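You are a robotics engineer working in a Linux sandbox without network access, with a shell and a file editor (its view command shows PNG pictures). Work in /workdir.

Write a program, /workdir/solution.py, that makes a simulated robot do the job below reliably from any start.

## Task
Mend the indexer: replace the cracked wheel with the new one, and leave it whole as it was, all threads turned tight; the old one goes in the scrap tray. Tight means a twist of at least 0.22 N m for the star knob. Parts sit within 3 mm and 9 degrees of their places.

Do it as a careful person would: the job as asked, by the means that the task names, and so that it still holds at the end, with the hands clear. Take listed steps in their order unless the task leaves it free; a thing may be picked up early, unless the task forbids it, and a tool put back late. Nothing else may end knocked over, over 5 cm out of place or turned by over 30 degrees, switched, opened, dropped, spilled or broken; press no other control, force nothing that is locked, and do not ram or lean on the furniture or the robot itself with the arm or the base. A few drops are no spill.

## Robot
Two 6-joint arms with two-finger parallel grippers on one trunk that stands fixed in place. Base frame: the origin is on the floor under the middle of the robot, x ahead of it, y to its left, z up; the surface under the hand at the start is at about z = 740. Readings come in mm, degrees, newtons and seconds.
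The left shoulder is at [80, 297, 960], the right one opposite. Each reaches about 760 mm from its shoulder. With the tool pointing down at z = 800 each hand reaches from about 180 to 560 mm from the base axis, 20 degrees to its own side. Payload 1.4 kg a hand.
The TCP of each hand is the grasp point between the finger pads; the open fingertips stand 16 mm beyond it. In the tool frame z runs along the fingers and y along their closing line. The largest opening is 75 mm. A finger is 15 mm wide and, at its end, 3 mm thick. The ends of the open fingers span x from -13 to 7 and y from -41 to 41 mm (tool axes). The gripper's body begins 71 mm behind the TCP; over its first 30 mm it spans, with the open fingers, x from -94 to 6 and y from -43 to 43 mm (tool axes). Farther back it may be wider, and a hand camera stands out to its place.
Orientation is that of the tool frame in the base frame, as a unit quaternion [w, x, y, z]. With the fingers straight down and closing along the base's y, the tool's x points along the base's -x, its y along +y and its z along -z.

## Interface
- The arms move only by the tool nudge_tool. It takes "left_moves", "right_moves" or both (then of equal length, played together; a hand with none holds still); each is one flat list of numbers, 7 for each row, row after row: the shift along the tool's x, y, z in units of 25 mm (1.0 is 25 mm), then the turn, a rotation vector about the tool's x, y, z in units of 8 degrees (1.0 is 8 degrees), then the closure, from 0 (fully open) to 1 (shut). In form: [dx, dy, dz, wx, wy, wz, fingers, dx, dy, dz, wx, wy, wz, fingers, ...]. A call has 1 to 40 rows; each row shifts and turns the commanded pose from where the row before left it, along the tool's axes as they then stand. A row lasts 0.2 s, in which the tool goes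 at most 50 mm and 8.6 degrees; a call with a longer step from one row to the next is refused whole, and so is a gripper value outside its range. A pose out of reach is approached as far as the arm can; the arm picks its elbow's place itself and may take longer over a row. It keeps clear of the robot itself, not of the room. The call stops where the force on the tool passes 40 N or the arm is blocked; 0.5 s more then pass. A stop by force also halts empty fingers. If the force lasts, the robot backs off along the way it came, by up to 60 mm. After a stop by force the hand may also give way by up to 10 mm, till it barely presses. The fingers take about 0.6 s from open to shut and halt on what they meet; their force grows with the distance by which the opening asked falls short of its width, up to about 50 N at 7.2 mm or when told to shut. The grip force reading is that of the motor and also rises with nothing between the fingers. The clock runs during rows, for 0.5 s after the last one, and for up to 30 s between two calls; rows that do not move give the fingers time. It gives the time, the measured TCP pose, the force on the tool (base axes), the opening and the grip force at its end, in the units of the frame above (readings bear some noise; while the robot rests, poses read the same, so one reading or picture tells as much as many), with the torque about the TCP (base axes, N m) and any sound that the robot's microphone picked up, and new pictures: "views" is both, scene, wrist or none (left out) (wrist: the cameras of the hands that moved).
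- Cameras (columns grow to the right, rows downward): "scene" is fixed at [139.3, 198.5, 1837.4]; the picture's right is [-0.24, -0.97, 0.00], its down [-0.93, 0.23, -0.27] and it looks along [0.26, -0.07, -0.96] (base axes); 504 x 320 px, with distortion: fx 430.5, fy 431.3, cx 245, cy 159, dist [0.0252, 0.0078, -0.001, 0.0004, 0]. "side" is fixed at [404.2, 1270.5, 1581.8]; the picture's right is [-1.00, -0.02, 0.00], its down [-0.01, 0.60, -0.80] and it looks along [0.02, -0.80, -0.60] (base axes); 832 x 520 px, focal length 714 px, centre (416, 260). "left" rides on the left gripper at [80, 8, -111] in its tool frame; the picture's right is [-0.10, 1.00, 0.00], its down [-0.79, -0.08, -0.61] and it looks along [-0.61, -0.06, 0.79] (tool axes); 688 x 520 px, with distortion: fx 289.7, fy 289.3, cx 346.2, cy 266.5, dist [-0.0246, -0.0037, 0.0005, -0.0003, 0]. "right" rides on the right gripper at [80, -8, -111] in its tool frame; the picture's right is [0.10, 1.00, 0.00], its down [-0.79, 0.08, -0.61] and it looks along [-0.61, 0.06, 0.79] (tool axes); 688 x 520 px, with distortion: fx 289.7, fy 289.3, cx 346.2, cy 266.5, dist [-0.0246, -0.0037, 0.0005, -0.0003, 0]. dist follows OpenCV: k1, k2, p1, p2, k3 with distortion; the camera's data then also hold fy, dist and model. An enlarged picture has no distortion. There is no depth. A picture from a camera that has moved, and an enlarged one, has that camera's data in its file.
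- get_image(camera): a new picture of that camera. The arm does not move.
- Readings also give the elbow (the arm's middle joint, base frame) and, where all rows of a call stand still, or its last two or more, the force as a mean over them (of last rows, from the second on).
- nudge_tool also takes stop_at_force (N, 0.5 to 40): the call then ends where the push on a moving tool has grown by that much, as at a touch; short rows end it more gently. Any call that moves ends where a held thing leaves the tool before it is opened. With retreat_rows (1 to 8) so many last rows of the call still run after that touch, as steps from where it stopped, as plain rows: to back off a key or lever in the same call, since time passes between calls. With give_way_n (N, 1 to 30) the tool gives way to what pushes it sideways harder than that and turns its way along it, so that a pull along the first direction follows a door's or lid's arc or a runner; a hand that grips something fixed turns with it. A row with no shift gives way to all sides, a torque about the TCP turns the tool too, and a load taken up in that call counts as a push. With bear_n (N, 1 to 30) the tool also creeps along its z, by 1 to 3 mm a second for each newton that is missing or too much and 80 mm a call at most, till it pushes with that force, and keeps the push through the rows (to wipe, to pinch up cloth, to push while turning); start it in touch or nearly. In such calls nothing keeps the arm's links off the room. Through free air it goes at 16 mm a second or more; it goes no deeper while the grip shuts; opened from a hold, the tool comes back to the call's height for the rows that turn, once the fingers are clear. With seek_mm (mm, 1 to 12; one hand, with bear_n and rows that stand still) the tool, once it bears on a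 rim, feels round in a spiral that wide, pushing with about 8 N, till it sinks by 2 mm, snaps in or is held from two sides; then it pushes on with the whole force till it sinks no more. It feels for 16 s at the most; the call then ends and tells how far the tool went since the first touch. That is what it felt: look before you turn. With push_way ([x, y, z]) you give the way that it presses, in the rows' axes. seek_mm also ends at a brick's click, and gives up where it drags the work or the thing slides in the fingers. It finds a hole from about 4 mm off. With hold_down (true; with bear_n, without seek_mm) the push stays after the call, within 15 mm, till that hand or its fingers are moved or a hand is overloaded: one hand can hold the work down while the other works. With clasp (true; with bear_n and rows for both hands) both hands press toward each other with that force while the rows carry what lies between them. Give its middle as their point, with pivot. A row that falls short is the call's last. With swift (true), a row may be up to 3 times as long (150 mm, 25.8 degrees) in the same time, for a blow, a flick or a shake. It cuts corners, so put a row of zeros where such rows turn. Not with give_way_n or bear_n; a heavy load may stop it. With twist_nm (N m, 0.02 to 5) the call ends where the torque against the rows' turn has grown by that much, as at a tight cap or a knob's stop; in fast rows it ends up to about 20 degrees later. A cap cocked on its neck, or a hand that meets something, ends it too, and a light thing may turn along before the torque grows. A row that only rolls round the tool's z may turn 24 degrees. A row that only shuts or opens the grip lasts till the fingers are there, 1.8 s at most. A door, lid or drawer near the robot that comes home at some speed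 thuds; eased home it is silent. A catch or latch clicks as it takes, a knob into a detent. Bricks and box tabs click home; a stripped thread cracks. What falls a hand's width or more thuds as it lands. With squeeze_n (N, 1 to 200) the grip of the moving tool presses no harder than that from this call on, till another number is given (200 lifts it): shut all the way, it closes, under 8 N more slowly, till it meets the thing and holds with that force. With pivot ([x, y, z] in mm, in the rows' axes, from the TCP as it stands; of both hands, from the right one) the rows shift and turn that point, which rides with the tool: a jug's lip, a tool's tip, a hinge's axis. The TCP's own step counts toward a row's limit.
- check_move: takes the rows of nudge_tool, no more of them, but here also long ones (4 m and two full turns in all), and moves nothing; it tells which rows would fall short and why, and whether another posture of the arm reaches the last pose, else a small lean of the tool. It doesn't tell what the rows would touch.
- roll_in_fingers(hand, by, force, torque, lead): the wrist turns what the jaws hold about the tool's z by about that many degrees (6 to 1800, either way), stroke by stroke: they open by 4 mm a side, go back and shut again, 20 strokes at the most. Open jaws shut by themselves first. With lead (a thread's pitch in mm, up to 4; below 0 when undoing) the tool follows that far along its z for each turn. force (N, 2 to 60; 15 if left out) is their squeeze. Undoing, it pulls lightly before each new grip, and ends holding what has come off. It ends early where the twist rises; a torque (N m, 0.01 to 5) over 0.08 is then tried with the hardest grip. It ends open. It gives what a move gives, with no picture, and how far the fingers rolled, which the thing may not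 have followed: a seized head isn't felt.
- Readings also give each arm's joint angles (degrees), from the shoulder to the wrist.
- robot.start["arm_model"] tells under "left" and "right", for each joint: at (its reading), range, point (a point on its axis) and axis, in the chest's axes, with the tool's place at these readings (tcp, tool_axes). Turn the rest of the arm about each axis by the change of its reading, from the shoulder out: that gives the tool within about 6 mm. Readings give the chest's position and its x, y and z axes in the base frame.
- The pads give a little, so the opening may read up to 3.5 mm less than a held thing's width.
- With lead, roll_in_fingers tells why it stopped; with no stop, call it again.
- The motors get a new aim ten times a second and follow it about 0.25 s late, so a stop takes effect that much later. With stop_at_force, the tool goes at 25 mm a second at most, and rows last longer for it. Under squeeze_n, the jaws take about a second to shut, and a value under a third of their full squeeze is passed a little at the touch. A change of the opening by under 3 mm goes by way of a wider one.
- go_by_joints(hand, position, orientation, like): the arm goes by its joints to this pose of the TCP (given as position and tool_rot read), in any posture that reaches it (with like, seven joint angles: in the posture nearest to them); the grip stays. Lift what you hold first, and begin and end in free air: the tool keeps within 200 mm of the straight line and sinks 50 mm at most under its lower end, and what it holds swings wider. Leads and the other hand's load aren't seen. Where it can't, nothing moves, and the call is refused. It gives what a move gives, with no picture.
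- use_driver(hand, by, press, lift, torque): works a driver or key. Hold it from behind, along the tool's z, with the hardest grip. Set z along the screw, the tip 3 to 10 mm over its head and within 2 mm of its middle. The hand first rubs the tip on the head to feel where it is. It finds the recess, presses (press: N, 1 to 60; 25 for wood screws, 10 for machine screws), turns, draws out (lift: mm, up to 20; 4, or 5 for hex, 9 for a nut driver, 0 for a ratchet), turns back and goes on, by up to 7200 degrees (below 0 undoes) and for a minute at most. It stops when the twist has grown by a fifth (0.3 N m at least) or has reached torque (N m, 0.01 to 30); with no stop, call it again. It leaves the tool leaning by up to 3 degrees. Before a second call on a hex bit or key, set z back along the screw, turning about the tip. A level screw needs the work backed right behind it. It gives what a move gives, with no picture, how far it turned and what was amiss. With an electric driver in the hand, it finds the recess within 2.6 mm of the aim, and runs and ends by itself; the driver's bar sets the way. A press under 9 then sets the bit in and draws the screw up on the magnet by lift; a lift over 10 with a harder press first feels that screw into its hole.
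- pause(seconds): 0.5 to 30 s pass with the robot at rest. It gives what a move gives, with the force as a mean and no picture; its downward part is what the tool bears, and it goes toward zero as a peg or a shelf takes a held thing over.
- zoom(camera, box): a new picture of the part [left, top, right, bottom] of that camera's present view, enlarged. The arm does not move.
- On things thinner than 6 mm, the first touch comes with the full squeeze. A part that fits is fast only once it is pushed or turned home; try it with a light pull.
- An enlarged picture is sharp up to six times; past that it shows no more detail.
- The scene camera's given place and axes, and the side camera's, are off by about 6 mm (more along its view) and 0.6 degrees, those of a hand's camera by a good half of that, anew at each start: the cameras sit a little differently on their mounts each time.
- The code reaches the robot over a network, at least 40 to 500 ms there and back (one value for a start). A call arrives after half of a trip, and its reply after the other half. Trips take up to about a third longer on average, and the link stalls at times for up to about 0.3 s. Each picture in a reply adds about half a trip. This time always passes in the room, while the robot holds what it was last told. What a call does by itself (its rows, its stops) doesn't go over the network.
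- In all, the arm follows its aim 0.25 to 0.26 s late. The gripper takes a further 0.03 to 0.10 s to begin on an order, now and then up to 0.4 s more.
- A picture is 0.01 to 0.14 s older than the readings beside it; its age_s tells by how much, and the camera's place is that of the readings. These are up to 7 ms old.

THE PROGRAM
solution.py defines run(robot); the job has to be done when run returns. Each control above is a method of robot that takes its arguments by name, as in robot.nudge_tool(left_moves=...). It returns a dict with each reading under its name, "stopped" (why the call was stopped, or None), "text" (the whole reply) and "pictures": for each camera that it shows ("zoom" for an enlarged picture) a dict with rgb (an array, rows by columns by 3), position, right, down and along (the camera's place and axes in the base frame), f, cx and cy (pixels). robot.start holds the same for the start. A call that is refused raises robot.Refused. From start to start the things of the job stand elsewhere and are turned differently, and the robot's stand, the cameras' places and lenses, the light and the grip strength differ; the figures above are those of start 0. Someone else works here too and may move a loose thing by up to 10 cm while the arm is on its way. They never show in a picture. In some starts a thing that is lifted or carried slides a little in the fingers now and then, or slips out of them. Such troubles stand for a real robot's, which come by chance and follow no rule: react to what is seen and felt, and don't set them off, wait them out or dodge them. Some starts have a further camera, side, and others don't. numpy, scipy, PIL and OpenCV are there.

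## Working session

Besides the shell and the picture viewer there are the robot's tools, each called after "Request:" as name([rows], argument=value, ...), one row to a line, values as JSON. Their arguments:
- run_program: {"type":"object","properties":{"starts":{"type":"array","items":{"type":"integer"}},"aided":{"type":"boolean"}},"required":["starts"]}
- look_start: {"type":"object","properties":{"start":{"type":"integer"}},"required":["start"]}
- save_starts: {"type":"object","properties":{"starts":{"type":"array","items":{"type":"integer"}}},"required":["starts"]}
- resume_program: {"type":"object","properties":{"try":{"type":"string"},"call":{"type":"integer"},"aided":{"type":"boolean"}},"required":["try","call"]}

Start 0 reads:
time_s: 0.0
left_position: [300.2, 254.2, 1008.4]
left_tool_rot: [0.0, 0.002, 1.0, -0.007]
left_ft_force: [-0.6, 1.3, 0.0]
left_ft_torque: [0.02, 0.03, 0.03]
left_finger_gap: 75.0
left_grip_force: 0.0
left_joint angles: [8.7, 3.6, 0.0, 94.5, 81.8, 89.2, 8.5]
left_elbow: [97.0, 293.3, 1225.6]
right_position: [397.9, -297.7, 884.4]
right_tool_rot: [0.004, -0.009, 1.0, 0.002]
right_ft_force: [-0.5, -0.3, -0.2]
right_ft_torque: [0.02, 0.01, -0.02]
right_finger_gap: 74.9
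right_grip_force: 0.0
right_joint angles: [0.4, 26.5, 0.0, 93.7, 59.3, 89.8, -0.6]
right_elbow: [201.3, -297.7, 1197.1]
chest position: [0.1, -0.1, 960.0]
chest axes: [[1.0, 0.0, 0.0], [0.0, 1.0, 0.0], [0.0, 0.0, 1.0]]
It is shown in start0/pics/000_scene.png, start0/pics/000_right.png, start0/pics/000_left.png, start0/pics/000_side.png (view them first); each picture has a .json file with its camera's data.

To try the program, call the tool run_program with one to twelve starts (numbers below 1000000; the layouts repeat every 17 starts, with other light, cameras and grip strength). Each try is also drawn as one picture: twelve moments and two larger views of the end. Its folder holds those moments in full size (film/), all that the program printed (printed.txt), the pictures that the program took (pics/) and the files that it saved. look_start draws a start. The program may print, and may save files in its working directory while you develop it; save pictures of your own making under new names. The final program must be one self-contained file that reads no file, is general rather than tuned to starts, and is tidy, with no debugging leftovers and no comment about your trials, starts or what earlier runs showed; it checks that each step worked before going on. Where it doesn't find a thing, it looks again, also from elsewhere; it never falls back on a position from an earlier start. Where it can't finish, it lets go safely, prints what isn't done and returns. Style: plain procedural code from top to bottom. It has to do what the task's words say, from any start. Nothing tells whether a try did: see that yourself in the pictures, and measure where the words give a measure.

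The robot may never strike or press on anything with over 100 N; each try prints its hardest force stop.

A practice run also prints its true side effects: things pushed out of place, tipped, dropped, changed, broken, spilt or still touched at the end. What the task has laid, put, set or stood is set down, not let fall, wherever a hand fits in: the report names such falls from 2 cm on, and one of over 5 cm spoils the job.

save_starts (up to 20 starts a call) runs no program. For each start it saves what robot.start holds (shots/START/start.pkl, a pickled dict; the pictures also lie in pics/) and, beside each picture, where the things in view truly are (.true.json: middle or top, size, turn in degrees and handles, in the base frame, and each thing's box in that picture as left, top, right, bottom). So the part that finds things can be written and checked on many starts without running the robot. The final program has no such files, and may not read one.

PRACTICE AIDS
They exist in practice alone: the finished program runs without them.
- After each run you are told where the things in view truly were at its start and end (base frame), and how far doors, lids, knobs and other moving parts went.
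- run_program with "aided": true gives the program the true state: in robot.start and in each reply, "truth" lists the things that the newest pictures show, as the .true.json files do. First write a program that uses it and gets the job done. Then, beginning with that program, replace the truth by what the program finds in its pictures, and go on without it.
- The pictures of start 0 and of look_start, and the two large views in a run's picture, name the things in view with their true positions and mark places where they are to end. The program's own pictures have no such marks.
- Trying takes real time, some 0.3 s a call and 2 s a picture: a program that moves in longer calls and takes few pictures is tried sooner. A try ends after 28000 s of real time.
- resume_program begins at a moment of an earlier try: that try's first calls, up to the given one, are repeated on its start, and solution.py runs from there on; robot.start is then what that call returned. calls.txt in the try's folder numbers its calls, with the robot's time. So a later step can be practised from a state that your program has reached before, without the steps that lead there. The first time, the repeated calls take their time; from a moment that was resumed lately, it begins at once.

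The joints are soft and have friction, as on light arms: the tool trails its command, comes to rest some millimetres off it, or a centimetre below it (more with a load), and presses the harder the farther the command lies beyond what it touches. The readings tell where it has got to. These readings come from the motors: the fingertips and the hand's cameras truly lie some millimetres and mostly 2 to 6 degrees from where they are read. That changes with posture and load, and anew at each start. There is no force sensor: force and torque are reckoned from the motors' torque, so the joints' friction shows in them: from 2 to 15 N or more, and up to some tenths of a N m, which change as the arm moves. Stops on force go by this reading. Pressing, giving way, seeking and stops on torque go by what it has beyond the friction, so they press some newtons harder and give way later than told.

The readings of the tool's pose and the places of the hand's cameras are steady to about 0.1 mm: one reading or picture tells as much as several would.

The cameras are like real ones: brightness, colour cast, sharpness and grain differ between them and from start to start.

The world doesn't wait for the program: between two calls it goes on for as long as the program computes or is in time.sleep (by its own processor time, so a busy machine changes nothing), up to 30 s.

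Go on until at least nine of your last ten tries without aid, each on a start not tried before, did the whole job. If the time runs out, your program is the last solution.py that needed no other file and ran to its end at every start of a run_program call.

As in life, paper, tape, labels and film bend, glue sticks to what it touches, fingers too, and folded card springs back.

```bash
cd /workdir; ls -laR . | head -50; for f in start0/pics/*.json; do echo $f; cat $f; echo; done; nproc; python3 -c "import cv2, scipy, numpy; print(cv2.__version__, scipy.__version__, numpy.__version__)"; pip list 2>/dev/null
```

```text
.:
total 16
drwxr-xr-x  4 agent agent 4096 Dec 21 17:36 .
drwxr-xr-x 22 root  root  4096 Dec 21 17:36 ..
drwxr-xr-x  2 agent agent 4096 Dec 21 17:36 pics
drwxr-xr-x  3 agent agent 4096 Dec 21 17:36 start0

./pics:
total 8
drwxr-xr-x 2 agent agent 4096 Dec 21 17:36 .
drwxr-xr-x 4 agent agent 4096 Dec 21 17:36 ..

./start0:
total 12
drwxr-xr-x 3 agent agent 4096 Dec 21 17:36 .
drwxr-xr-x 4 agent agent 4096 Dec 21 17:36 ..
drwxr-xr-x 2 agent agent 4096 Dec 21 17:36 pics

./start0/pics:
total 1500
drwxr-xr-x 2 agent agent   4096 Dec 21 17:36 .
drwxr-xr-x 3 agent agent   4096 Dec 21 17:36 ..
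-rw-r--r-- 1 agent agent    277 Jan  1  1970 000_left.json
-rw-r--r-- 1 agent agent 435566 Jan  1  1970 000_left.png
-rw-r--r-- 1 agent agent    274 Jan  1  1970 000_right.json
-rw-r--r-- 1 agent agent 357215 Jan  1  1970 000_right.png
-rw-r--r-- 1 agent agent    273 Jan  1  1970 000_scene.json
-rw-r--r-- 1 agent agent 212769 Jan  1  1970 000_scene.png
-rw-r--r-- 1 agent agent    198 Jan  1  1970 000_side.json
-rw-r--r-- 1 agent agent 496044 Jan  1  1970 000_side.png
start0/pics/000_left.json
{"position": [220.7, 263.1, 1118.4], "right": [0.1016, 0.9947, -0.015], "down": [0.7865, -0.0712, 0.6134], "along": [0.6091, -0.0741, -0.7896], "f": 289.7, "cx": 346.2, "cy": 266.5, "fy": 289.3, "dist": [-0.0246, -0.0037, 0.0005, -0.0003, 0], "model": "radial", "age_s": 0.103}
start0/pics/000_right.json
{"position": [316.2, -307.2, 994.5], "right": [-0.1151, 0.9933, 0.0012], "down": [0.7801, 0.0896, 0.6192], "along": [0.6149, 0.0721, -0.7853], "f": 289.7, "cx": 346.2, "cy": 266.5, "fy": 289.3, "dist": [-0.0246, -0.0037, 0.0005, -0.0003, 0], "model": "radial", "age_s": 0.1}
start0/pics/000_scene.json
{"position": [139.3, 198.5, 1837.4], "right": [-0.2426, -0.9701, 0.0], "down": [-0.9347, 0.2337, -0.2678], "along": [0.2598, -0.065, -0.9635], "f": 430.5, "cx": 245.0, "cy": 159.0, "fy": 431.3, "dist": [0.0252, 0.0078, -0.001, 0.0004, 0], "model": "radial", "age_s": 0.126}
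start0/pics/000_side.json
{"position": [404.2, 1270.5, 1581.8], "right": [-0.9997, -0.0247, 0.0], "down": [-0.0149, 0.6043, -0.7966], "along": [0.0197, -0.7964, -0.6045], "f": 714.3, "cx": 416.0, "cy": 260.0, "age_s": 0.108}
2
4.12.0 1.16.1 2.3.5
```

View /workdir/start0/pics/000_scene.png

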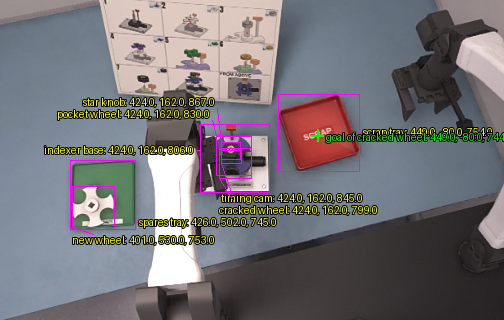

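View /workdir/start0/pics/000_right.png

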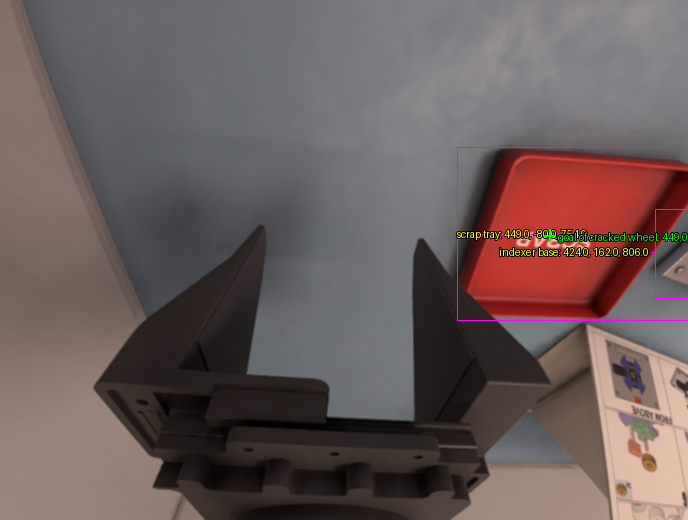

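View /workdir/start0/pics/000_left.png

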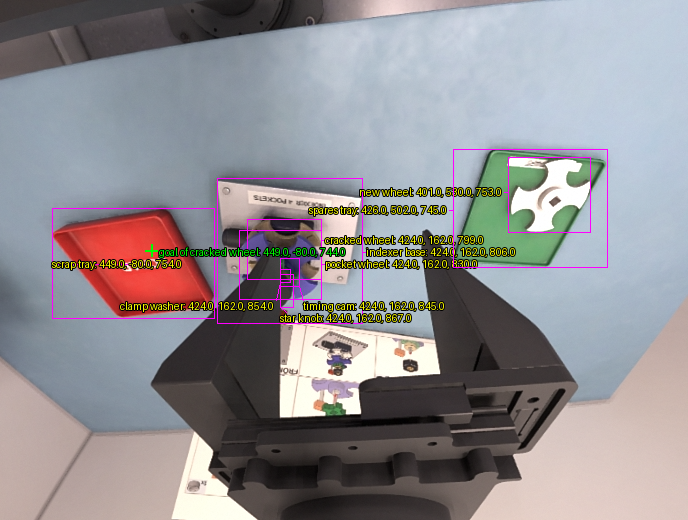

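View /workdir/start0/pics/000_side.png

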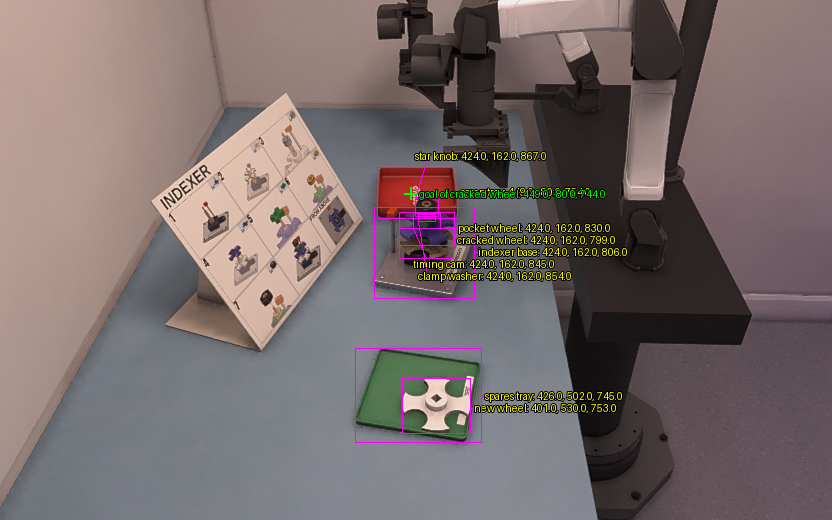

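Request:
save_starts(starts=[0,1,2,3,4,5,6,7,8,9,10,11,12,13,14,15,16])

```text
shots/0: start.pkl, pics/000_scene.true.json, pics/000_right.true.json, pics/000_left.true.json, pics/000_side.true.json
shots/1: start.pkl, pics/000_scene.true.json, pics/000_right.true.json, pics/000_left.true.json, pics/000_side.true.json
shots/2: start.pkl, pics/000_scene.true.json, pics/000_right.true.json, pics/000_left.true.json, pics/000_side.true.json
shots/3: start.pkl, pics/000_scene.true.json, pics/000_right.true.json, pics/000_left.true.json, pics/000_side.true.json
shots/4: start.pkl, pics/000_scene.true.json, pics/000_right.true.json, pics/000_left.true.json, pics/000_side.true.json
shots/5: start.pkl, pics/000_scene.true.json, pics/000_right.true.json, pics/000_left.true.json, pics/000_side.true.json
shots/6: start.pkl, pics/000_scene.true.json, pics/000_right.true.json, pics/000_left.true.json, pics/000_side.true.json
shots/7: start.pkl, pics/000_scene.true.json, pics/000_right.true.json, pics/000_left.true.json, pics/000_side.true.json
shots/8: start.pkl, pics/000_scene.true.json, pics/000_right.true.json, pics/000_left.true.json, pics/000_side.true.json
shots/9: start.pkl, pics/000_scene.true.json, pics/000_right.true.json, pics/000_left.true.json, pics/000_side.true.json
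shots/10: start.pkl, pics/000_scene.true.json, pics/000_right.true.json, pics/000_left.true.json, pics/000_side.true.json
shots/11: start.pkl, pics/000_scene.true.json, pics/000_right.true.json, pics/000_left.true.json, pics/000_side.true.json
shots/12: start.pkl, pics/000_scene.true.json, pics/000_right.true.json, pics/000_left.true.json, pics/000_side.true.json
shots/13: start.pkl, pics/000_scene.true.json, pics/000_right.true.json, pics/000_left.true.json, pics/000_side.true.json
shots/14: start.pkl, pics/000_scene.true.json, pics/000_right.true.json, pics/000_left.true.json, pics/000_side.true.json
shots/15: start.pkl, pics/000_scene.true.json, pics/000_right.true.json, pics/000_left.true.json, pics/000_side.true.json
shots/16: start.pkl, pics/000_scene.true.json, pics/000_right.true.json, pics/000_left.true.json, pics/000_side.true.json
```

```bash
cd /workdir; ls shots/0 shots/0/pics; cat shots/0/pics/000_side.true.json; echo; python3 -c "
import pickle
d=pickle.load(open('shots/0/start.pkl','rb'))
for k,v in d.items():
    if k=='pictures':
        for c,p in v.items(): print(c,{a:(b if a!='rgb' else b.shape) for a,b in p.items()})
    else: print(k,':',v)
"
```

```text
shots/0:
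pics
start.pkl

shots/0/pics:
000_left.json
000_left.png
000_left.true.json
000_right.json
000_right.png
000_right.true.json
000_scene.json
000_scene.png
000_scene.true.json
000_side.json
000_side.png
000_side.true.json
{"time_s": 0.0, "things": [{"name": "indexer base", "centre": [424.0, 162.0, 806.0], "size": [190.0, 150.0, 133.0], "yaw": -104.0, "tilt": 0, "foot_top_z": [740.0, 873.0], "box": [374, 207, 474, 298]}, {"name": "new wheel", "centre": [401.0, 530.0, 753.0], "size": [97.0, 97.0, 19.0], "yaw": -135.0, "tilt": 0, "foot_top_z": [744.0, 763.0], "box": [402, 378, 470, 433]}, {"name": "pocket wheel", "centre": [424.0, 162.0, 830.0], "size": [97.0, 97.0, 19.0], "yaw": -104.0, "tilt": 0, "foot_top_z": [821.0, 840.0], "box": [399, 212, 454, 245]}, {"name": "timing cam", "centre": [424.0, 162.0, 845.0], "size": [48.0, 48.0, 10.0], "yaw": -104.0, "tilt": 0, "foot_top_z": [840.0, 850.0], "box": [413, 213, 440, 228]}, {"name": "clamp washer", "centre": [424.0, 162.0, 854.0], "size": [32.0, 32.0, 8.0], "yaw": -104.0, "tilt": 0, "foot_top_z": [850.0, 858.0], "box": [418, 214, 435, 221]}, {"name": "star knob", "centre": [424.0, 162.0, 867.0], "size": [41.0, 41.0, 19.0], "yaw": -104.0, "tilt": 0, "foot_top_z": [858.0, 877.0], "box": [415, 198, 438, 216]}, {"name": "cracked wheel", "centre": [424.0, 162.0, 799.0], "size": [97.0, 97.0, 19.0], "yaw": -104.0, "tilt": 0, "foot_top_z": [790.0, 809.0], "box": [399, 228, 453, 258]}, {"name": "scrap tray", "top": [449.0, -80.0, 744.0], "size": [160.0, 160.0], "yaw": -88.0}, {"name": "scrap tray", "centre": [449.0, -80.0, 754.0], "size": [170.0, 170.0, 28.0], "yaw": -88.0, "tilt": 0, "foot_top_z": [740.0, 768.0], "box": [377, 167, 457, 218]}, {"name": "spares tray", "centre": [426.0, 502.0, 745.0], "size": [160.0, 170.0, 10.0], "yaw":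 -100.0, "tilt": 0, "foot_top_z": [740.0, 750.0], "box": [355, 348, 481, 442]}]}
stopped : None
text : time_s: 0.0
left_position: [300.2, 254.2, 1008.4]
left_tool_rot: [0.0, 0.002, 1.0, -0.007]
left_ft_force: [-0.6, 1.3, 0.0]
left_ft_torque: [0.02, 0.03, 0.03]
left_finger_gap: 75.0
left_grip_force: 0.0
left_joint angles: [8.7, 3.6, 0.0, 94.5, 81.8, 89.2, 8.5]
left_elbow: [97.0, 293.3, 1225.6]
right_position: [397.9, -297.7, 884.4]
right_tool_rot: [0.004, -0.009, 1.0, 0.002]
right_ft_force: [-0.5, -0.3, -0.2]
right_ft_torque: [0.02, 0.01, -0.02]
right_finger_gap: 74.9
right_grip_force: 0.0
right_joint angles: [0.4, 26.5, 0.0, 93.7, 59.3, 89.8, -0.6]
right_elbow: [201.3, -297.7, 1197.1]
chest position: [0.1, -0.1, 960.0]
chest axes: [[1.0, 0.0, 0.0], [0.0, 1.0, 0.0], [0.0, 0.0, 1.0]]
time_s : 0.0
left_position : [300.2, 254.2, 1008.4]
left_tool_rot : [0.0, 0.002, 1.0, -0.007]
left_ft_force : [-0.6, 1.3, 0.0]
left_ft_torque : [0.02, 0.03, 0.03]
left_finger_gap : 75.0
left_grip_force : 0.0
left_joint angles : [8.7, 3.6, 0.0, 94.5, 81.8, 89.2, 8.5]
left_elbow : [97.0, 293.3, 1225.6]
right_position : [397.9, -297.7, 884.4]
right_tool_rot : [0.004, -0.009, 1.0, 0.002]
right_ft_force : [-0.5, -0.3, -0.2]
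right_ft_torque : [0.02, 0.01, -0.02]
right_finger_gap : 74.9
right_grip_force : 0.0
right_joint angles : [0.4, 26.5, 0.0, 93.7, 59.3, 89.8, -0.6]
right_elbow : [201.3, -297.7, 1197.1]
chest position : [0.1, -0.1, 960.0]
chest axes : [[1.0, 0.0, 0.0], [0.0, 1.0, 0.0], [0.0, 0.0, 1.0]]
scene {'position': array([ 139.3,  198.5, 1837.4]), 'right': array([-0.2426, -0.9701,  0.    ]), 'down': array([-0.9347,  0.2337, -0.2678]), 'along': array([ 0.2598, -0.065 , -0.9635]), 'f': 430.5, 'cx': 245.0, 'cy': 159.0, 'fy': 431.3, 'dist': array([ 0.0252,  0.0078, -0.001 ,  0.0004,  0.    ]), 'model': 'radial', 'age_s': 0.126, 'rgb': (320, 504, 3)}
right {'position': array([ 316.2, -307.2,  994.5]), 'right': array([-0.1151,  0.9933,  0.0012]), 'down': array([0.7801, 0.0896, 0.6192]), 'along': array([ 0.6149,  0.0721, -0.7853]), 'f': 289.7, 'cx': 346.2, 'cy': 266.5, 'fy': 289.3, 'dist': array([-0.0246, -0.0037,  0.0005, -0.0003,  0.    ]), 'model': 'radial', 'age_s': 0.1, 'rgb': (520, 688, 3)}
left {'position': array([ 220.7,  263.1, 1118.4]), 'right': array([ 0.1016,  0.9947, -0.015 ]), 'down': array([ 0.7865, -0.0712,  0.6134]), 'along': array([ 0.6091, -0.0741, -0.7896]), 'f': 289.7, 'cx': 346.2, 'cy': 266.5, 'fy': 289.3, 'dist': array([-0.0246, -0.0037,  0.0005, -0.0003,  0.    ]), 'model': 'radial', 'age_s': 0.103, 'rgb': (520, 688, 3)}
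side {'position': array([ 404.2, 1270.5, 1581.8]), 'right': array([-0.9997, -0.0247,  0.    ]), 'down': array([-0.0149,  0.6043, -0.7966]), 'along': array([ 0.0197, -0.7964, -0.6045]), 'f': 714.3, 'cx': 416.0, 'cy': 260.0, 'age_s': 0.108, 'rgb': (520, 832, 3)}
arm_model : {'left': {'at': [8.74, 3.56, 0.0, 94.45, 81.83, 89.21, 8.5], 'range': [[-148.0, 173.0], [-88.0, 118.0], [0.0, 0.0], [2.0, 175.0], [-88.0, 88.0], [2.0, 178.0], [-118.0, 118.0]], 'point': [[60.0, 300.0, -40.9], [79.8, 296.9, 0.0], [79.8, 296.9, 0.0], [96.0, 294.4, 263.5], [344.0, 256.3, 288.7], [383.3, 250.3, 214.8], [344.3, 255.8, 179.4]], 'axis': [[0.0, 0.0, -1.0], [0.1519, 0.9884, 0.0], [0.0, 0.0, 0.0], [0.1519, 0.9884, 0.0], [0.1519, 0.9884, 0.0], [0.9884, -0.1519, 0.0027], [-0.0005, 0.0141, 0.9999]], 'slides': [False, False, False, False, False, False, False], 'tcp': [300.3, 254.2, 48.4], 'tool_axes': [[-1.0, 0.0042, -0.0006], [0.0042, 0.9999, -0.0141], [0.0005, -0.0141, -0.9999]]}, 'right': {'at': [0.39, 26.48, 0.0, 93.71, 59.3, 89.84, -0.59], 'range': [[-148.0, 173.0], [-88.0, 118.0], [0.0, 0.0], [2.0, 175.0], [-88.0, 88.0], [2.0, 178.0], [-118.0, 118.0]], 'point': [[60.0, -300.0, -40.9], [80.0, -299.8, 0.0], [80.0, -299.8, 0.0], [197.7, -299.0, 236.3], [439.6, -297.4, 165.0], [479.8, -297.1, 91.3], [440.6, -297.3, 55.7]], 'axis': [[0.0, 0.0, 1.0], [-0.0068, 1.0, 0.0], [0.0, 0.0, 0.0], [-0.0068, 1.0, 0.0], [-0.0068, 1.0, 0.0], [-0.9999, -0.0068, -0.009], [0.009, 0.0029, -1.0]], 'slides': [False, False, False, False, False, False, False], 'tcp': [397.8, -297.7, -75.7], 'tool_axes': [[-0.9998, -0.0172, -0.009], [-0.0172, 0.9998, 0.0028], [0.009, 0.0029, -1.0]]}}
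```

```bash
cd /workdir; cat > /tmp/a.py <<'E'
import pickle, json, glob
for s in range(17):
    d=pickle.load(open(f'shots/{s}/start.pkl','rb'))
    T={}
    for f in glob.glob(f'shots/{s}/pics/*.true.json'):
        for t in json.load(open(f))['things']:
            if 'centre' in t: T[t['name']]=t
    print('==',s,list(d['pictures']),d['left_position'],d['right_position'],d['chest position'], d['pictures']['scene']['position'], d['pictures']['scene']['f'], d['pictures']['scene']['rgb'].shape)
    for n,t in sorted(T.items()): print('   ',n,t['centre'],t['size'],t['yaw'],t['foot_top_z'])
E
python3 /tmp/a.py
python3 - <<'E'
from PIL import Image
import numpy as np
ims=[Image.open(f'/workdir/shots/{s}/pics/000_scene.png') for s in range(17)]
W=Image.new('RGB',(504*3,320*3))
for i,im in enumerate(ims[:9]): W.paste(im,((i%3)*504,(i//3)*320))
W.save('/workdir/pics/m1.png')
W=Image.new('RGB',(504*3,320*3))
for i,im in enumerate(ims[9:]): W.paste(im,((i%3)*504,(i//3)*320))
W.save('/workdir/pics/m2.png')
E
```

```text
== 0 ['scene', 'right', 'left', 'side'] [300.2, 254.2, 1008.4] [397.9, -297.7, 884.4] [0.1, -0.1, 960.0] [ 139.3  198.5 1837.4] 430.5 (320, 504, 3)
    clamp washer [424.0, 162.0, 854.0] [32.0, 32.0, 8.0] -104.0 [850.0, 858.0]
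    cracked wheel [424.0, 162.0, 799.0] [97.0, 97.0, 19.0] -104.0 [790.0, 809.0]
    indexer base [424.0, 162.0, 806.0] [190.0, 150.0, 133.0] -104.0 [740.0, 873.0]
    new wheel [401.0, 530.0, 753.0] [97.0, 97.0, 19.0] -135.0 [744.0, 763.0]
    pocket wheel [424.0, 162.0, 830.0] [97.0, 97.0, 19.0] -104.0 [821.0, 840.0]
    scrap tray [449.0, -80.0, 754.0] [170.0, 170.0, 28.0] -88.0 [740.0, 768.0]
    spares tray [426.0, 502.0, 745.0] [160.0, 170.0, 10.0] -100.0 [740.0, 750.0]
    star knob [424.0, 162.0, 867.0] [41.0, 41.0, 19.0] -104.0 [858.0, 877.0]
    timing cam [424.0, 162.0, 845.0] [48.0, 48.0, 10.0] -104.0 [840.0, 850.0]
== 1 ['scene', 'right', 'left', 'side'] [294.2, 156.9, 1007.9] [260.1, -81.9, 1008.7] [-0.1, 0.1, 960.0] [ 792.6  964.2 1602.1] 430.5 (320, 504, 3)
    clamp washer [349.0, 62.0, 854.0] [32.0, 32.0, 8.0] -91.0 [850.0, 858.0]
    cracked wheel [349.0, 62.0, 799.0] [97.0, 97.0, 19.0] -91.0 [790.0, 809.0]
    indexer base [349.0, 62.0, 806.0] [190.0, 150.0, 133.0] -91.0 [740.0, 873.0]
    new wheel [366.0, 245.0, 749.0] [97.0, 97.0, 19.0] 39.0 [740.0, 759.0]
    pocket wheel [349.0, 62.0, 830.0] [97.0, 97.0, 19.0] -91.0 [821.0, 840.0]
    scrap tray [399.0, -201.0, 754.0] [170.0, 170.0, 28.0] -87.0 [740.0, 768.0]
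    spares tray [368.0, 413.0, 745.0] [160.0, 170.0, 10.0] -82.0 [740.0, 750.0]
    star knob [349.0, 62.0, 867.0] [41.0, 41.0, 19.0] -91.0 [858.0, 877.0]
    timing cam [349.0, 62.0, 845.0] [48.0, 48.0, 10.0] -91.0 [840.0, 850.0]
== 2 ['scene', 'right', 'left', 'side'] [308.9, 288.4, 1008.8] [397.8, -303.4, 883.9] [0.1, 0.0, 960.0] [  71.8  276.5 1835.3] 430.5 (320, 504, 3)
    clamp washer [361.0, 176.0, 854.0] [32.0, 32.0, 8.0] -61.0 [850.0, 858.0]
    cracked wheel [361.0, 176.0, 799.0] [97.0, 97.0, 19.0] -61.0 [790.0, 809.0]
    indexer base [361.0, 176.0, 806.0] [190.0, 150.0, 133.0] -61.0 [740.0, 873.0]
    indexer leaflet [707.0, 193.0, 873.0] [420.0, 193.0, 265.0] -107.0 [740.0, 1005.0]
    new wheel [400.0, 571.0, 753.0] [97.0, 97.0, 19.0] 19.0 [744.0, 763.0]
    pocket wheel [361.0, 176.0, 830.0] [97.0, 97.0, 19.0] -61.0 [821.0, 840.0]
    scrap tray [387.0, -55.0, 754.0] [170.0, 170.0, 28.0] -95.0 [740.0, 768.0]
    spares tray [400.0, 550.0, 745.0] [160.0, 170.0, 10.0] -121.0 [740.0, 750.0]
    star knob [361.0, 176.0, 867.0] [41.0, 41.0, 19.0] -61.0 [858.0, 877.0]
    timing cam [361.0, 176.0, 845.0] [48.0, 48.0, 10.0] -61.0 [840.0, 850.0]
== 3 ['scene', 'right', 'left', 'side'] [320.6, 230.5, 1008.6] [262.4, -75.7, 1008.5] [0.1, 0.2, 959.9] [ 281.   158.7 1807.5] 430.5 (320, 504, 3)
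    clamp washer [459.0, 99.0, 854.0] [32.0, 32.0, 8.0] -127.0 [850.0, 858.0]
    cracked wheel [459.0, 99.0, 799.0] [97.0, 97.0, 19.0] -127.0 [790.0, 809.0]
    indexer base [459.0, 99.0, 806.0] [190.0, 150.0, 133.0] -127.0 [740.0, 873.0]
    new wheel [515.0, 463.0, 753.0] [97.0, 97.0, 19.0] -54.0 [744.0, 763.0]
    pocket wheel [459.0, 99.0, 830.0] [97.0, 97.0, 19.0] -127.0 [821.0, 840.0]
    scrap tray [467.0, -145.0, 754.0] [170.0, 170.0, 28.0] -86.0 [740.0, 768.0]
    spares tray [539.0, 470.0, 745.0] [160.0, 170.0, 10.0] -81.0 [740.0, 750.0]
    star knob [459.0, 99.0, 867.0] [41.0, 41.0, 19.0] -127.0 [858.0, 877.0]
    timing cam [459.0, 99.0, 845.0] [48.0, 48.0, 10.0] -127.0 [840.0, 850.0]
== 4 ['scene', 'right', 'left', 'side'] [255.6, 300.9, 1007.3] [397.2, -298.2, 884.1] [0.1, -0.2, 960.1] [ 391.2  909.6 1371.5] 345.6 (320, 504, 3)
    clamp washer [416.0, 225.0, 854.0] [32.0, 32.0, 8.0] -105.0 [850.0, 858.0]
    cracked wheel [416.0, 225.0, 799.0] [97.0, 97.0, 19.0] -105.0 [790.0, 809.0]
    indexer base [416.0, 225.0, 806.0] [190.0, 150.0, 133.0] -105.0 [740.0, 873.0]
    new wheel [386.0, 460.0, 753.0] [97.0, 97.0, 19.0] 32.0 [744.0, 763.0]
    pocket wheel [416.0, 225.0, 830.0] [97.0, 97.0, 19.0] -105.0 [821.0, 840.0]
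    scrap tray [358.0, -46.0, 754.0] [170.0, 170.0, 28.0] -97.0 [740.0, 768.0]
    spares tray [380.0, 487.0, 745.0] [160.0, 170.0, 10.0] -61.0 [740.0, 750.0]
    star knob [416.0, 225.0, 867.0] [41.0, 41.0, 19.0] -105.0 [858.0, 877.0]
    timing cam [416.0, 225.0, 845.0] [48.0, 48.0, 10.0] -105.0 [840.0, 850.0]
== 5 ['scene', 'right', 'left', 'side'] [295.5, 394.0, 1008.5] [397.2, -305.0, 884.0] [-0.2, -0.0, 960.0] [  97.2   21.3 1823.6] 402.6 (320, 504, 3)
    clamp washer [336.0, 207.0, 854.0] [32.0, 32.0, 8.0] -62.0 [850.0, 858.0]
    cracked wheel [336.0, 207.0, 799.0] [97.0, 97.0, 19.0] -62.0 [790.0, 809.0]
    indexer base [336.0, 207.0, 806.0] [190.0, 150.0, 133.0] -62.0 [740.0, 873.0]
    new wheel [418.0, 411.0, 753.0] [97.0, 97.0, 19.0] -136.0 [744.0, 763.0]
    pocket wheel [336.0, 207.0, 830.0] [97.0, 97.0, 19.0] -62.0 [821.0, 840.0]
    scrap tray [396.0, -123.0, 754.0] [170.0, 170.0, 28.0] -57.0 [740.0, 768.0]
    spares tray [407.0, 429.0, 745.0] [160.0, 170.0, 10.0] -92.0 [740.0, 750.0]
    star knob [336.0, 207.0, 867.0] [41.0, 41.0, 19.0] -62.0 [858.0, 877.0]
    timing cam [336.0, 207.0, 845.0] [48.0, 48.0, 10.0] -62.0 [840.0, 850.0]
== 6 ['scene', 'right', 'left', 'side'] [259.5, 296.6, 1031.1] [397.3, -302.1, 884.3] [-0.0, 0.1, 959.8] [  53.6 1291.4 1132.4] 430.5 (320, 504, 3)
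    clamp washer [373.0, 224.0, 854.0] [32.0, 32.0, 8.0] -75.0 [850.0, 858.0]
    cracked wheel [373.0, 224.0, 799.0] [97.0, 97.0, 19.0] -75.0 [790.0, 809.0]
    indexer base [373.0, 224.0, 806.0] [190.0, 150.0, 133.0] -75.0 [740.0, 873.0]
    new wheel [385.0, 447.0, 753.0] [97.0, 97.0, 19.0] 80.0 [744.0, 763.0]
    pocket wheel [373.0, 224.0, 830.0] [97.0, 97.0, 19.0] -75.0 [821.0, 840.0]
    scrap tray [336.0, -22.0, 754.0] [170.0, 170.0, 28.0] -89.0 [740.0, 768.0]
    spares tray [387.0, 474.0, 745.0] [160.0, 170.0, 10.0] -107.0 [740.0, 750.0]
    star knob [373.0, 224.0, 867.0] [41.0, 41.0, 19.0] -75.0 [858.0, 877.0]
    timing cam [373.0, 224.0, 845.0] [48.0, 48.0, 10.0] -75.0 [840.0, 850.0]
    wheel spacer [373.0, 224.0, 815.0] [29.0, 29.0, 12.0] -75.0 [809.0, 821.0]
== 7 ['scene', 'right', 'left', 'side'] [286.8, 306.7, 1007.6] [268.9, -30.4, 1009.5] [0.0, -0.1, 960.0] [ 223.6  -37.  1776.2] 430.5 (320, 504, 3)
    clamp washer [382.0, 173.0, 854.0] [32.0, 32.0, 8.0] -67.0 [850.0, 858.0]
    cracked wheel [382.0, 173.0, 799.0] [97.0, 97.0, 19.0] -67.0 [790.0, 809.0]
    indexer base [382.0, 173.0, 806.0] [190.0, 150.0, 133.0] -67.0 [740.0, 873.0]
    new wheel [513.0, 410.0, 753.0] [97.0, 97.0, 19.0] -85.0 [744.0, 763.0]
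    pocket wheel [382.0, 173.0, 830.0] [97.0, 97.0, 19.0] -67.0 [821.0, 840.0]
    scrap tray [453.0, -140.0, 754.0] [170.0, 170.0, 28.0] -83.0 [740.0, 768.0]
    spares tray [505.0, 409.0, 745.0] [160.0, 170.0, 10.0] -85.0 [740.0, 750.0]
    star knob [382.0, 173.0, 867.0] [41.0, 41.0, 19.0] -67.0 [858.0, 877.0]
    timing cam [382.0, 173.0, 845.0] [48.0, 48.0, 10.0] -67.0 [840.0, 850.0]
== 8 ['scene', 'right', 'left', 'side'] [324.9, 224.4, 1008.7] [259.9, -78.4, 1009.3] [-0.0, -0.1, 960.0] [-292.6 1049.6 1179.3] 430.5 (320, 504, 3)
    clamp washer [481.0, 111.0, 854.0] [32.0, 32.0, 8.0] -124.0 [850.0, 858.0]
    cracked wheel [481.0, 111.0, 799.0] [97.0, 97.0, 19.0] -124.0 [790.0, 809.0]
    indexer base [481.0, 111.0, 806.0] [190.0, 150.0, 133.0] -124.0 [740.0, 873.0]
    new wheel [571.0, 470.0, 753.0] [97.0, 97.0, 19.0] -77.0 [744.0, 763.0]
    pocket wheel [481.0, 111.0, 830.0] [97.0, 97.0, 19.0] -124.0 [821.0, 840.0]
    scrap tray [550.0, -134.0, 754.0] [170.0, 170.0, 28.0] -73.0 [740.0, 768.0]
    spares tray [572.0, 478.0, 745.0] [160.0, 170.0, 10.0] -55.0 [740.0, 750.0]
    star knob [481.0, 111.0, 867.0] [41.0, 41.0, 19.0] -124.0 [858.0, 877.0]
    timing cam [481.0, 111.0, 845.0] [48.0, 48.0, 10.0] -124.0 [840.0, 850.0]
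== 9 ['scene', 'right', 'left', 'side'] [277.0, 188.7, 1008.0] [257.9, -89.8, 1009.0] [-0.1, 0.0, 959.9] [  49.1  211.3 1751.6] 430.5 (320, 504, 3)
    clamp washer [310.0, 81.0, 854.0] [32.0, 32.0, 8.0] -41.0 [850.0, 858.0]
    cracked wheel [310.0, 81.0, 799.0] [97.0, 97.0, 19.0] -41.0 [790.0, 809.0]
    indexer base [310.0, 81.0, 806.0] [190.0, 150.0, 133.0] -41.0 [740.0, 873.0]
    new wheel [418.0, 410.0, 753.0] [97.0, 97.0, 19.0] -78.0 [744.0, 763.0]
    pocket wheel [310.0, 81.0, 830.0] [97.0, 97.0, 19.0] -41.0 [821.0, 840.0]
    scrap tray [361.0, -150.0, 754.0] [170.0, 170.0, 28.0] -98.0 [740.0, 768.0]
    spares tray [410.0, 408.0, 745.0] [160.0, 170.0, 10.0] -78.0 [740.0, 750.0]
    star knob [310.0, 81.0, 867.0] [41.0, 41.0, 19.0] -41.0 [858.0, 877.0]
    timing cam [310.0, 81.0, 845.0] [48.0, 48.0, 10.0] -41.0 [840.0, 850.0]
== 10 ['scene', 'right', 'left', 'side'] [325.8, 293.8, 1008.1] [264.9, -58.2, 1009.3] [0.0, -0.0, 960.0] [ 179.7  229.9 1767.6] 379.8 (320, 504, 3)
    clamp washer [458.0, 163.0, 854.0] [32.0, 32.0, 8.0] -143.0 [850.0, 858.0]
    cracked wheel [458.0, 163.0, 799.0] [97.0, 97.0, 19.0] -143.0 [790.0, 809.0]
    indexer base [458.0, 163.0, 806.0] [190.0, 150.0, 133.0] -143.0 [740.0, 873.0]
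    new wheel [524.0, 526.0, 753.0] [97.0, 97.0, 19.0] -162.0 [744.0, 763.0]
    pocket wheel [458.0, 163.0, 830.0] [97.0, 97.0, 19.0] -143.0 [821.0, 840.0]
    scrap tray [499.0, -98.0, 754.0] [170.0, 170.0, 28.0] -120.0 [740.0, 768.0]
    spares tray [547.0, 512.0, 745.0] [160.0, 170.0, 10.0] -73.0 [740.0, 750.0]
    star knob [458.0, 163.0, 867.0] [41.0, 41.0, 19.0] -143.0 [858.0, 877.0]
    timing cam [458.0, 163.0, 845.0] [48.0, 48.0, 10.0] -143.0 [840.0, 850.0]
== 11 ['scene', 'right', 'left', 'side'] [314.7, 237.3, 1008.9] [268.5, -40.1, 1009.3] [-0.0, 0.1, 960.1] [ 258.2   16.3 1820.9] 398.0 (320, 504, 3)
    clamp washer [426.0, 139.0, 854.0] [32.0, 32.0, 8.0] -90.0 [850.0, 858.0]
    cracked wheel [426.0, 139.0, 799.0] [97.0, 97.0, 19.0] -90.0 [790.0, 809.0]
    indexer base [426.0, 139.0, 806.0] [190.0, 150.0, 133.0] -90.0 [740.0, 873.0]
    new wheel [557.0, 444.0, 753.0] [97.0, 97.0, 19.0] -108.0 [744.0, 763.0]
    pocket wheel [426.0, 139.0, 830.0] [97.0, 97.0, 19.0] -90.0 [821.0, 840.0]
    scrap tray [506.0, -186.0, 754.0] [170.0, 170.0, 28.0] -91.0 [740.0, 768.0]
    spares tray [536.0, 477.0, 745.0] [160.0, 170.0, 10.0] -113.0 [740.0, 750.0]
    star knob [426.0, 139.0, 867.0] [41.0, 41.0, 19.0] -90.0 [858.0, 877.0]
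    timing cam [426.0, 139.0, 845.0] [48.0, 48.0, 10.0] -90.0 [840.0, 850.0]
== 12 ['scene', 'right', 'left', 'side'] [302.2, 137.5, 1009.1] [262.5, -76.5, 1008.5] [0.0, 0.1, 959.9] [  41.5   93.7 2108. ] 430.5 (320, 504, 3)
    clamp washer [426.0, 52.0, 854.0] [32.0, 32.0, 8.0] -45.0 [850.0, 858.0]
    cracked wheel [426.0, 52.0, 799.0] [97.0, 97.0, 19.0] -45.0 [790.0, 809.0]
    indexer base [426.0, 52.0, 806.0] [190.0, 150.0, 133.0] -45.0 [740.0, 873.0]
    indexer leaflet [712.0, 104.0, 873.0] [420.0, 193.0, 265.0] -99.0 [740.0, 1005.0]
    new wheel [402.0, 329.0, 753.0] [97.0, 97.0, 19.0] 158.0 [744.0, 763.0]
    pocket wheel [426.0, 52.0, 830.0] [97.0, 97.0, 19.0] -45.0 [821.0, 840.0]
    scrap tray [407.0, -219.0, 754.0] [170.0, 170.0, 28.0] -105.0 [740.0, 768.0]
    spares tray [428.0, 309.0, 745.0] [160.0, 170.0, 10.0] -80.0 [740.0, 750.0]
    star knob [426.0, 52.0, 867.0] [41.0, 41.0, 19.0] -45.0 [858.0, 877.0]
    timing cam [426.0, 52.0, 845.0] [48.0, 48.0, 10.0] -45.0 [840.0, 850.0]
== 13 ['scene', 'right', 'left', 'side'] [257.2, 94.6, 1008.9] [300.6, -137.3, 1009.0] [-0.2, -0.0, 960.1] [  93.5  676.2 1403.7] 407.5 (320, 504, 3)
    clamp washer [358.0, 26.0, 854.0] [32.0, 32.0, 8.0] -141.0 [850.0, 858.0]
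    cracked wheel [358.0, 26.0, 799.0] [97.0, 97.0, 19.0] -141.0 [790.0, 809.0]
    indexer base [358.0, 26.0, 806.0] [190.0, 150.0, 133.0] -141.0 [740.0, 873.0]
    indexer leaflet [664.0, -6.0, 873.0] [420.0, 193.0, 265.0] -88.0 [740.0, 1005.0]
    new wheel [351.0, 265.0, 753.0] [97.0, 97.0, 19.0] 15.0 [744.0, 763.0]
    pocket wheel [358.0, 26.0, 830.0] [97.0, 97.0, 19.0] -141.0 [821.0, 840.0]
    scrap tray [406.0, -250.0, 754.0] [170.0, 170.0, 28.0] -79.0 [740.0, 768.0]
    spares tray [384.0, 263.0, 745.0] [160.0, 170.0, 10.0] -78.0 [740.0, 750.0]
    star knob [358.0, 26.0, 867.0] [41.0, 41.0, 19.0] -141.0 [858.0, 877.0]
    timing cam [358.0, 26.0, 845.0] [48.0, 48.0, 10.0] -141.0 [840.0, 850.0]
== 14 ['scene', 'right', 'left', 'side'] [289.9, 164.6, 1008.8] [255.0, -97.7, 1008.4] [0.1, -0.0, 960.1] [-469.8 1504.6 1274.5] 430.5 (320, 504, 3)
    clamp washer [402.0, 105.0, 854.0] [32.0, 32.0, 8.0] -53.0 [850.0, 858.0]
    cracked wheel [402.0, 105.0, 799.0] [97.0, 97.0, 19.0] -53.0 [790.0, 809.0]
    indexer base [402.0, 105.0, 806.0] [190.0, 150.0, 133.0] -53.0 [740.0, 873.0]
    new wheel [381.0, 442.0, 753.0] [97.0, 97.0, 19.0] 23.0 [744.0, 763.0]
    pocket wheel [402.0, 105.0, 830.0] [97.0, 97.0, 19.0] -53.0 [821.0, 840.0]
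    scrap tray [548.0, -239.0, 754.0] [170.0, 170.0, 28.0] -93.0 [740.0, 768.0]
    spares tray [389.0, 421.0, 745.0] [160.0, 170.0, 10.0] -118.0 [740.0, 750.0]
    star knob [402.0, 105.0, 867.0] [41.0, 41.0, 19.0] -53.0 [858.0, 877.0]
    timing cam [402.0, 105.0, 845.0] [48.0, 48.0, 10.0] -53.0 [840.0, 850.0]
== 15 ['scene', 'right', 'left', 'side'] [251.2, 100.7, 1009.2] [259.0, -84.9, 1008.4] [-0.1, -0.2, 959.9] [ 253.3  -44.9 1813.9] 345.7 (320, 504, 3)
    clamp washer [342.0, 44.0, 854.0] [32.0, 32.0, 8.0] -41.0 [850.0, 858.0]
    cracked wheel [342.0, 44.0, 799.0] [97.0, 97.0, 19.0] -41.0 [790.0, 809.0]
    indexer base [342.0, 44.0, 806.0] [190.0, 150.0, 133.0] -41.0 [740.0, 873.0]
    new wheel [462.0, 282.0, 753.0] [97.0, 97.0, 19.0] 167.0 [744.0, 763.0]
    pocket wheel [342.0, 44.0, 830.0] [97.0, 97.0, 19.0] -41.0 [821.0, 840.0]
    scrap tray [414.0, -280.0, 754.0] [170.0, 170.0, 28.0] -70.0 [740.0, 768.0]
    spares tray [461.0, 310.0, 745.0] [160.0, 170.0, 10.0] -102.0 [740.0, 750.0]
    star knob [342.0, 44.0, 867.0] [41.0, 41.0, 19.0] -41.0 [858.0, 877.0]
    timing cam [342.0, 44.0, 845.0] [48.0, 48.0, 10.0] -41.0 [840.0, 850.0]
== 16 ['scene', 'right', 'left', 'side'] [297.7, 150.2, 1008.7] [253.9, -99.8, 1008.4] [-0.1, -0.1, 960.0] [ 821.   799.4 1102.8] 401.9 (320, 504, 3)
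    clamp washer [390.0, 54.0, 854.0] [32.0, 32.0, 8.0] -122.0 [850.0, 858.0]
    cracked wheel [390.0, 54.0, 799.0] [97.0, 97.0, 19.0] -122.0 [790.0, 809.0]
    indexer base [390.0, 54.0, 806.0] [190.0, 150.0, 133.0] -122.0 [740.0, 873.0]
    new wheel [498.0, 310.0, 753.0] [97.0, 97.0, 19.0] -52.0 [744.0, 763.0]
    pocket wheel [390.0, 54.0, 830.0] [97.0, 97.0, 19.0] -122.0 [821.0, 840.0]
    scrap tray [475.0, -223.0, 754.0] [170.0, 170.0, 28.0] -57.0 [740.0, 768.0]
    spares tray [510.0, 331.0, 745.0] [160.0, 170.0, 10.0] -94.0 [740.0, 750.0]
    star knob [390.0, 54.0, 867.0] [41.0, 41.0, 19.0] -122.0 [858.0, 877.0]
    timing cam [390.0, 54.0, 845.0] [48.0, 48.0, 10.0] -122.0 [840.0, 850.0]
    wheel spacer [390.0, 54.0, 815.0] [29.0, 29.0, 12.0] -122.0 [809.0, 821.0]
```

View /workdir/pics/m1.png

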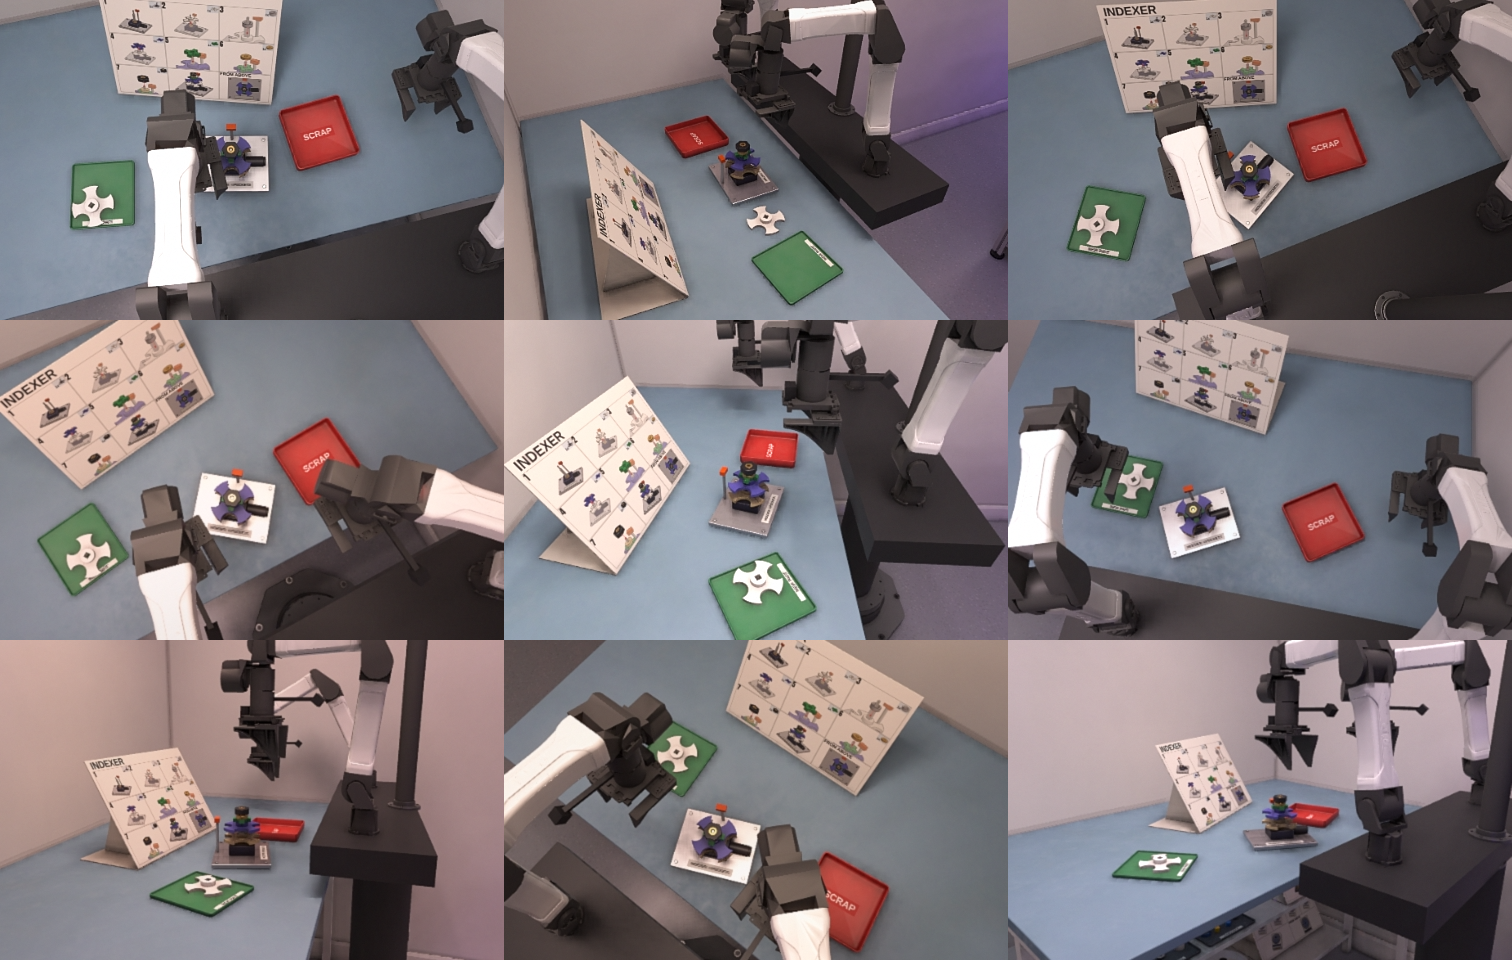

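View /workdir/pics/m2.png

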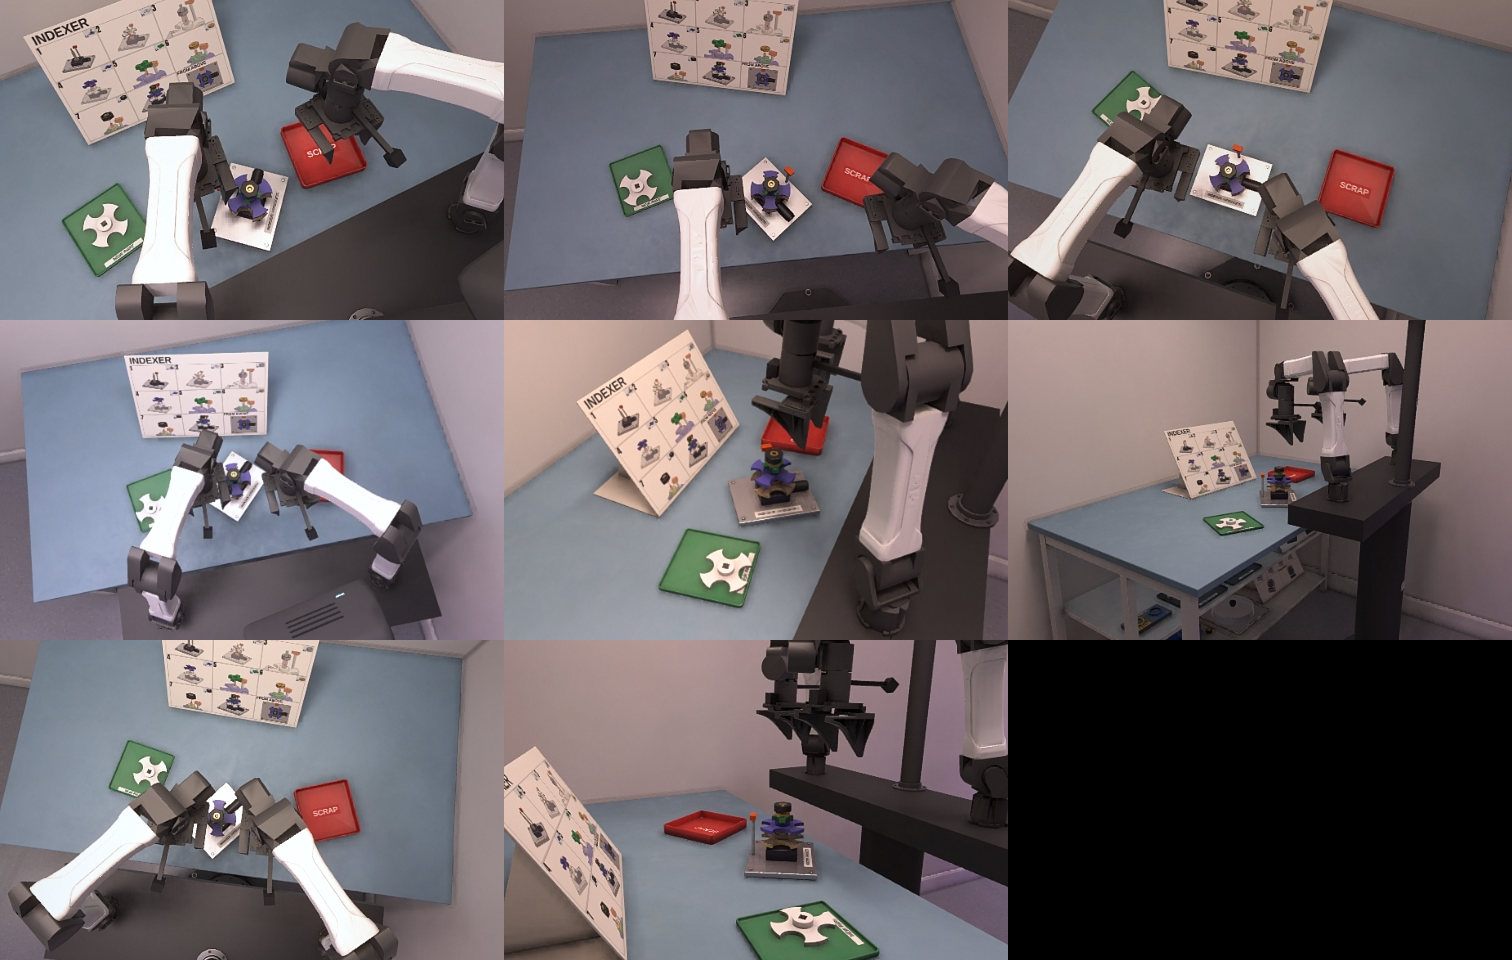

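```bash
cd /workdir; cat > solution.py <<'E'
import numpy as np
from PIL import Image
def proj(p,X):
    d=np.array(X,float)-p['position']
    z=d@p['along']
    return p['cx']+p['f']*(d@p['right'])/z, p['cy']+p['f']*(d@p['down'])/z
def run(robot):
    s=robot.start
    T={t['name']:t for t in s['truth'] if 'centre' in t} if isinstance(s['truth'],list) else s['truth']
    print(s['truth'])
    for cam in ['scene','side','left']:
        p=s['pictures'][cam]
        for name,X,r in [('idx',[390,54,815],110),('new',[498,310,753],75)]:
            u,v=proj(p,X)
            rr=r*p['f']/((np.array(X)-p['position'])@p['along'])
            try:
                z=robot.zoom(camera=cam,box=[u-rr,v-rr,u+rr,v+rr])
                print(cam,name,z['pictures']['zoom']['rgb'].shape,z['pictures']['zoom']['f'])
            except robot.Refused as e: print(e)
    z=robot.zoom(camera='side',box=[100,50,420,370])
E
```

```text
(no output)
```

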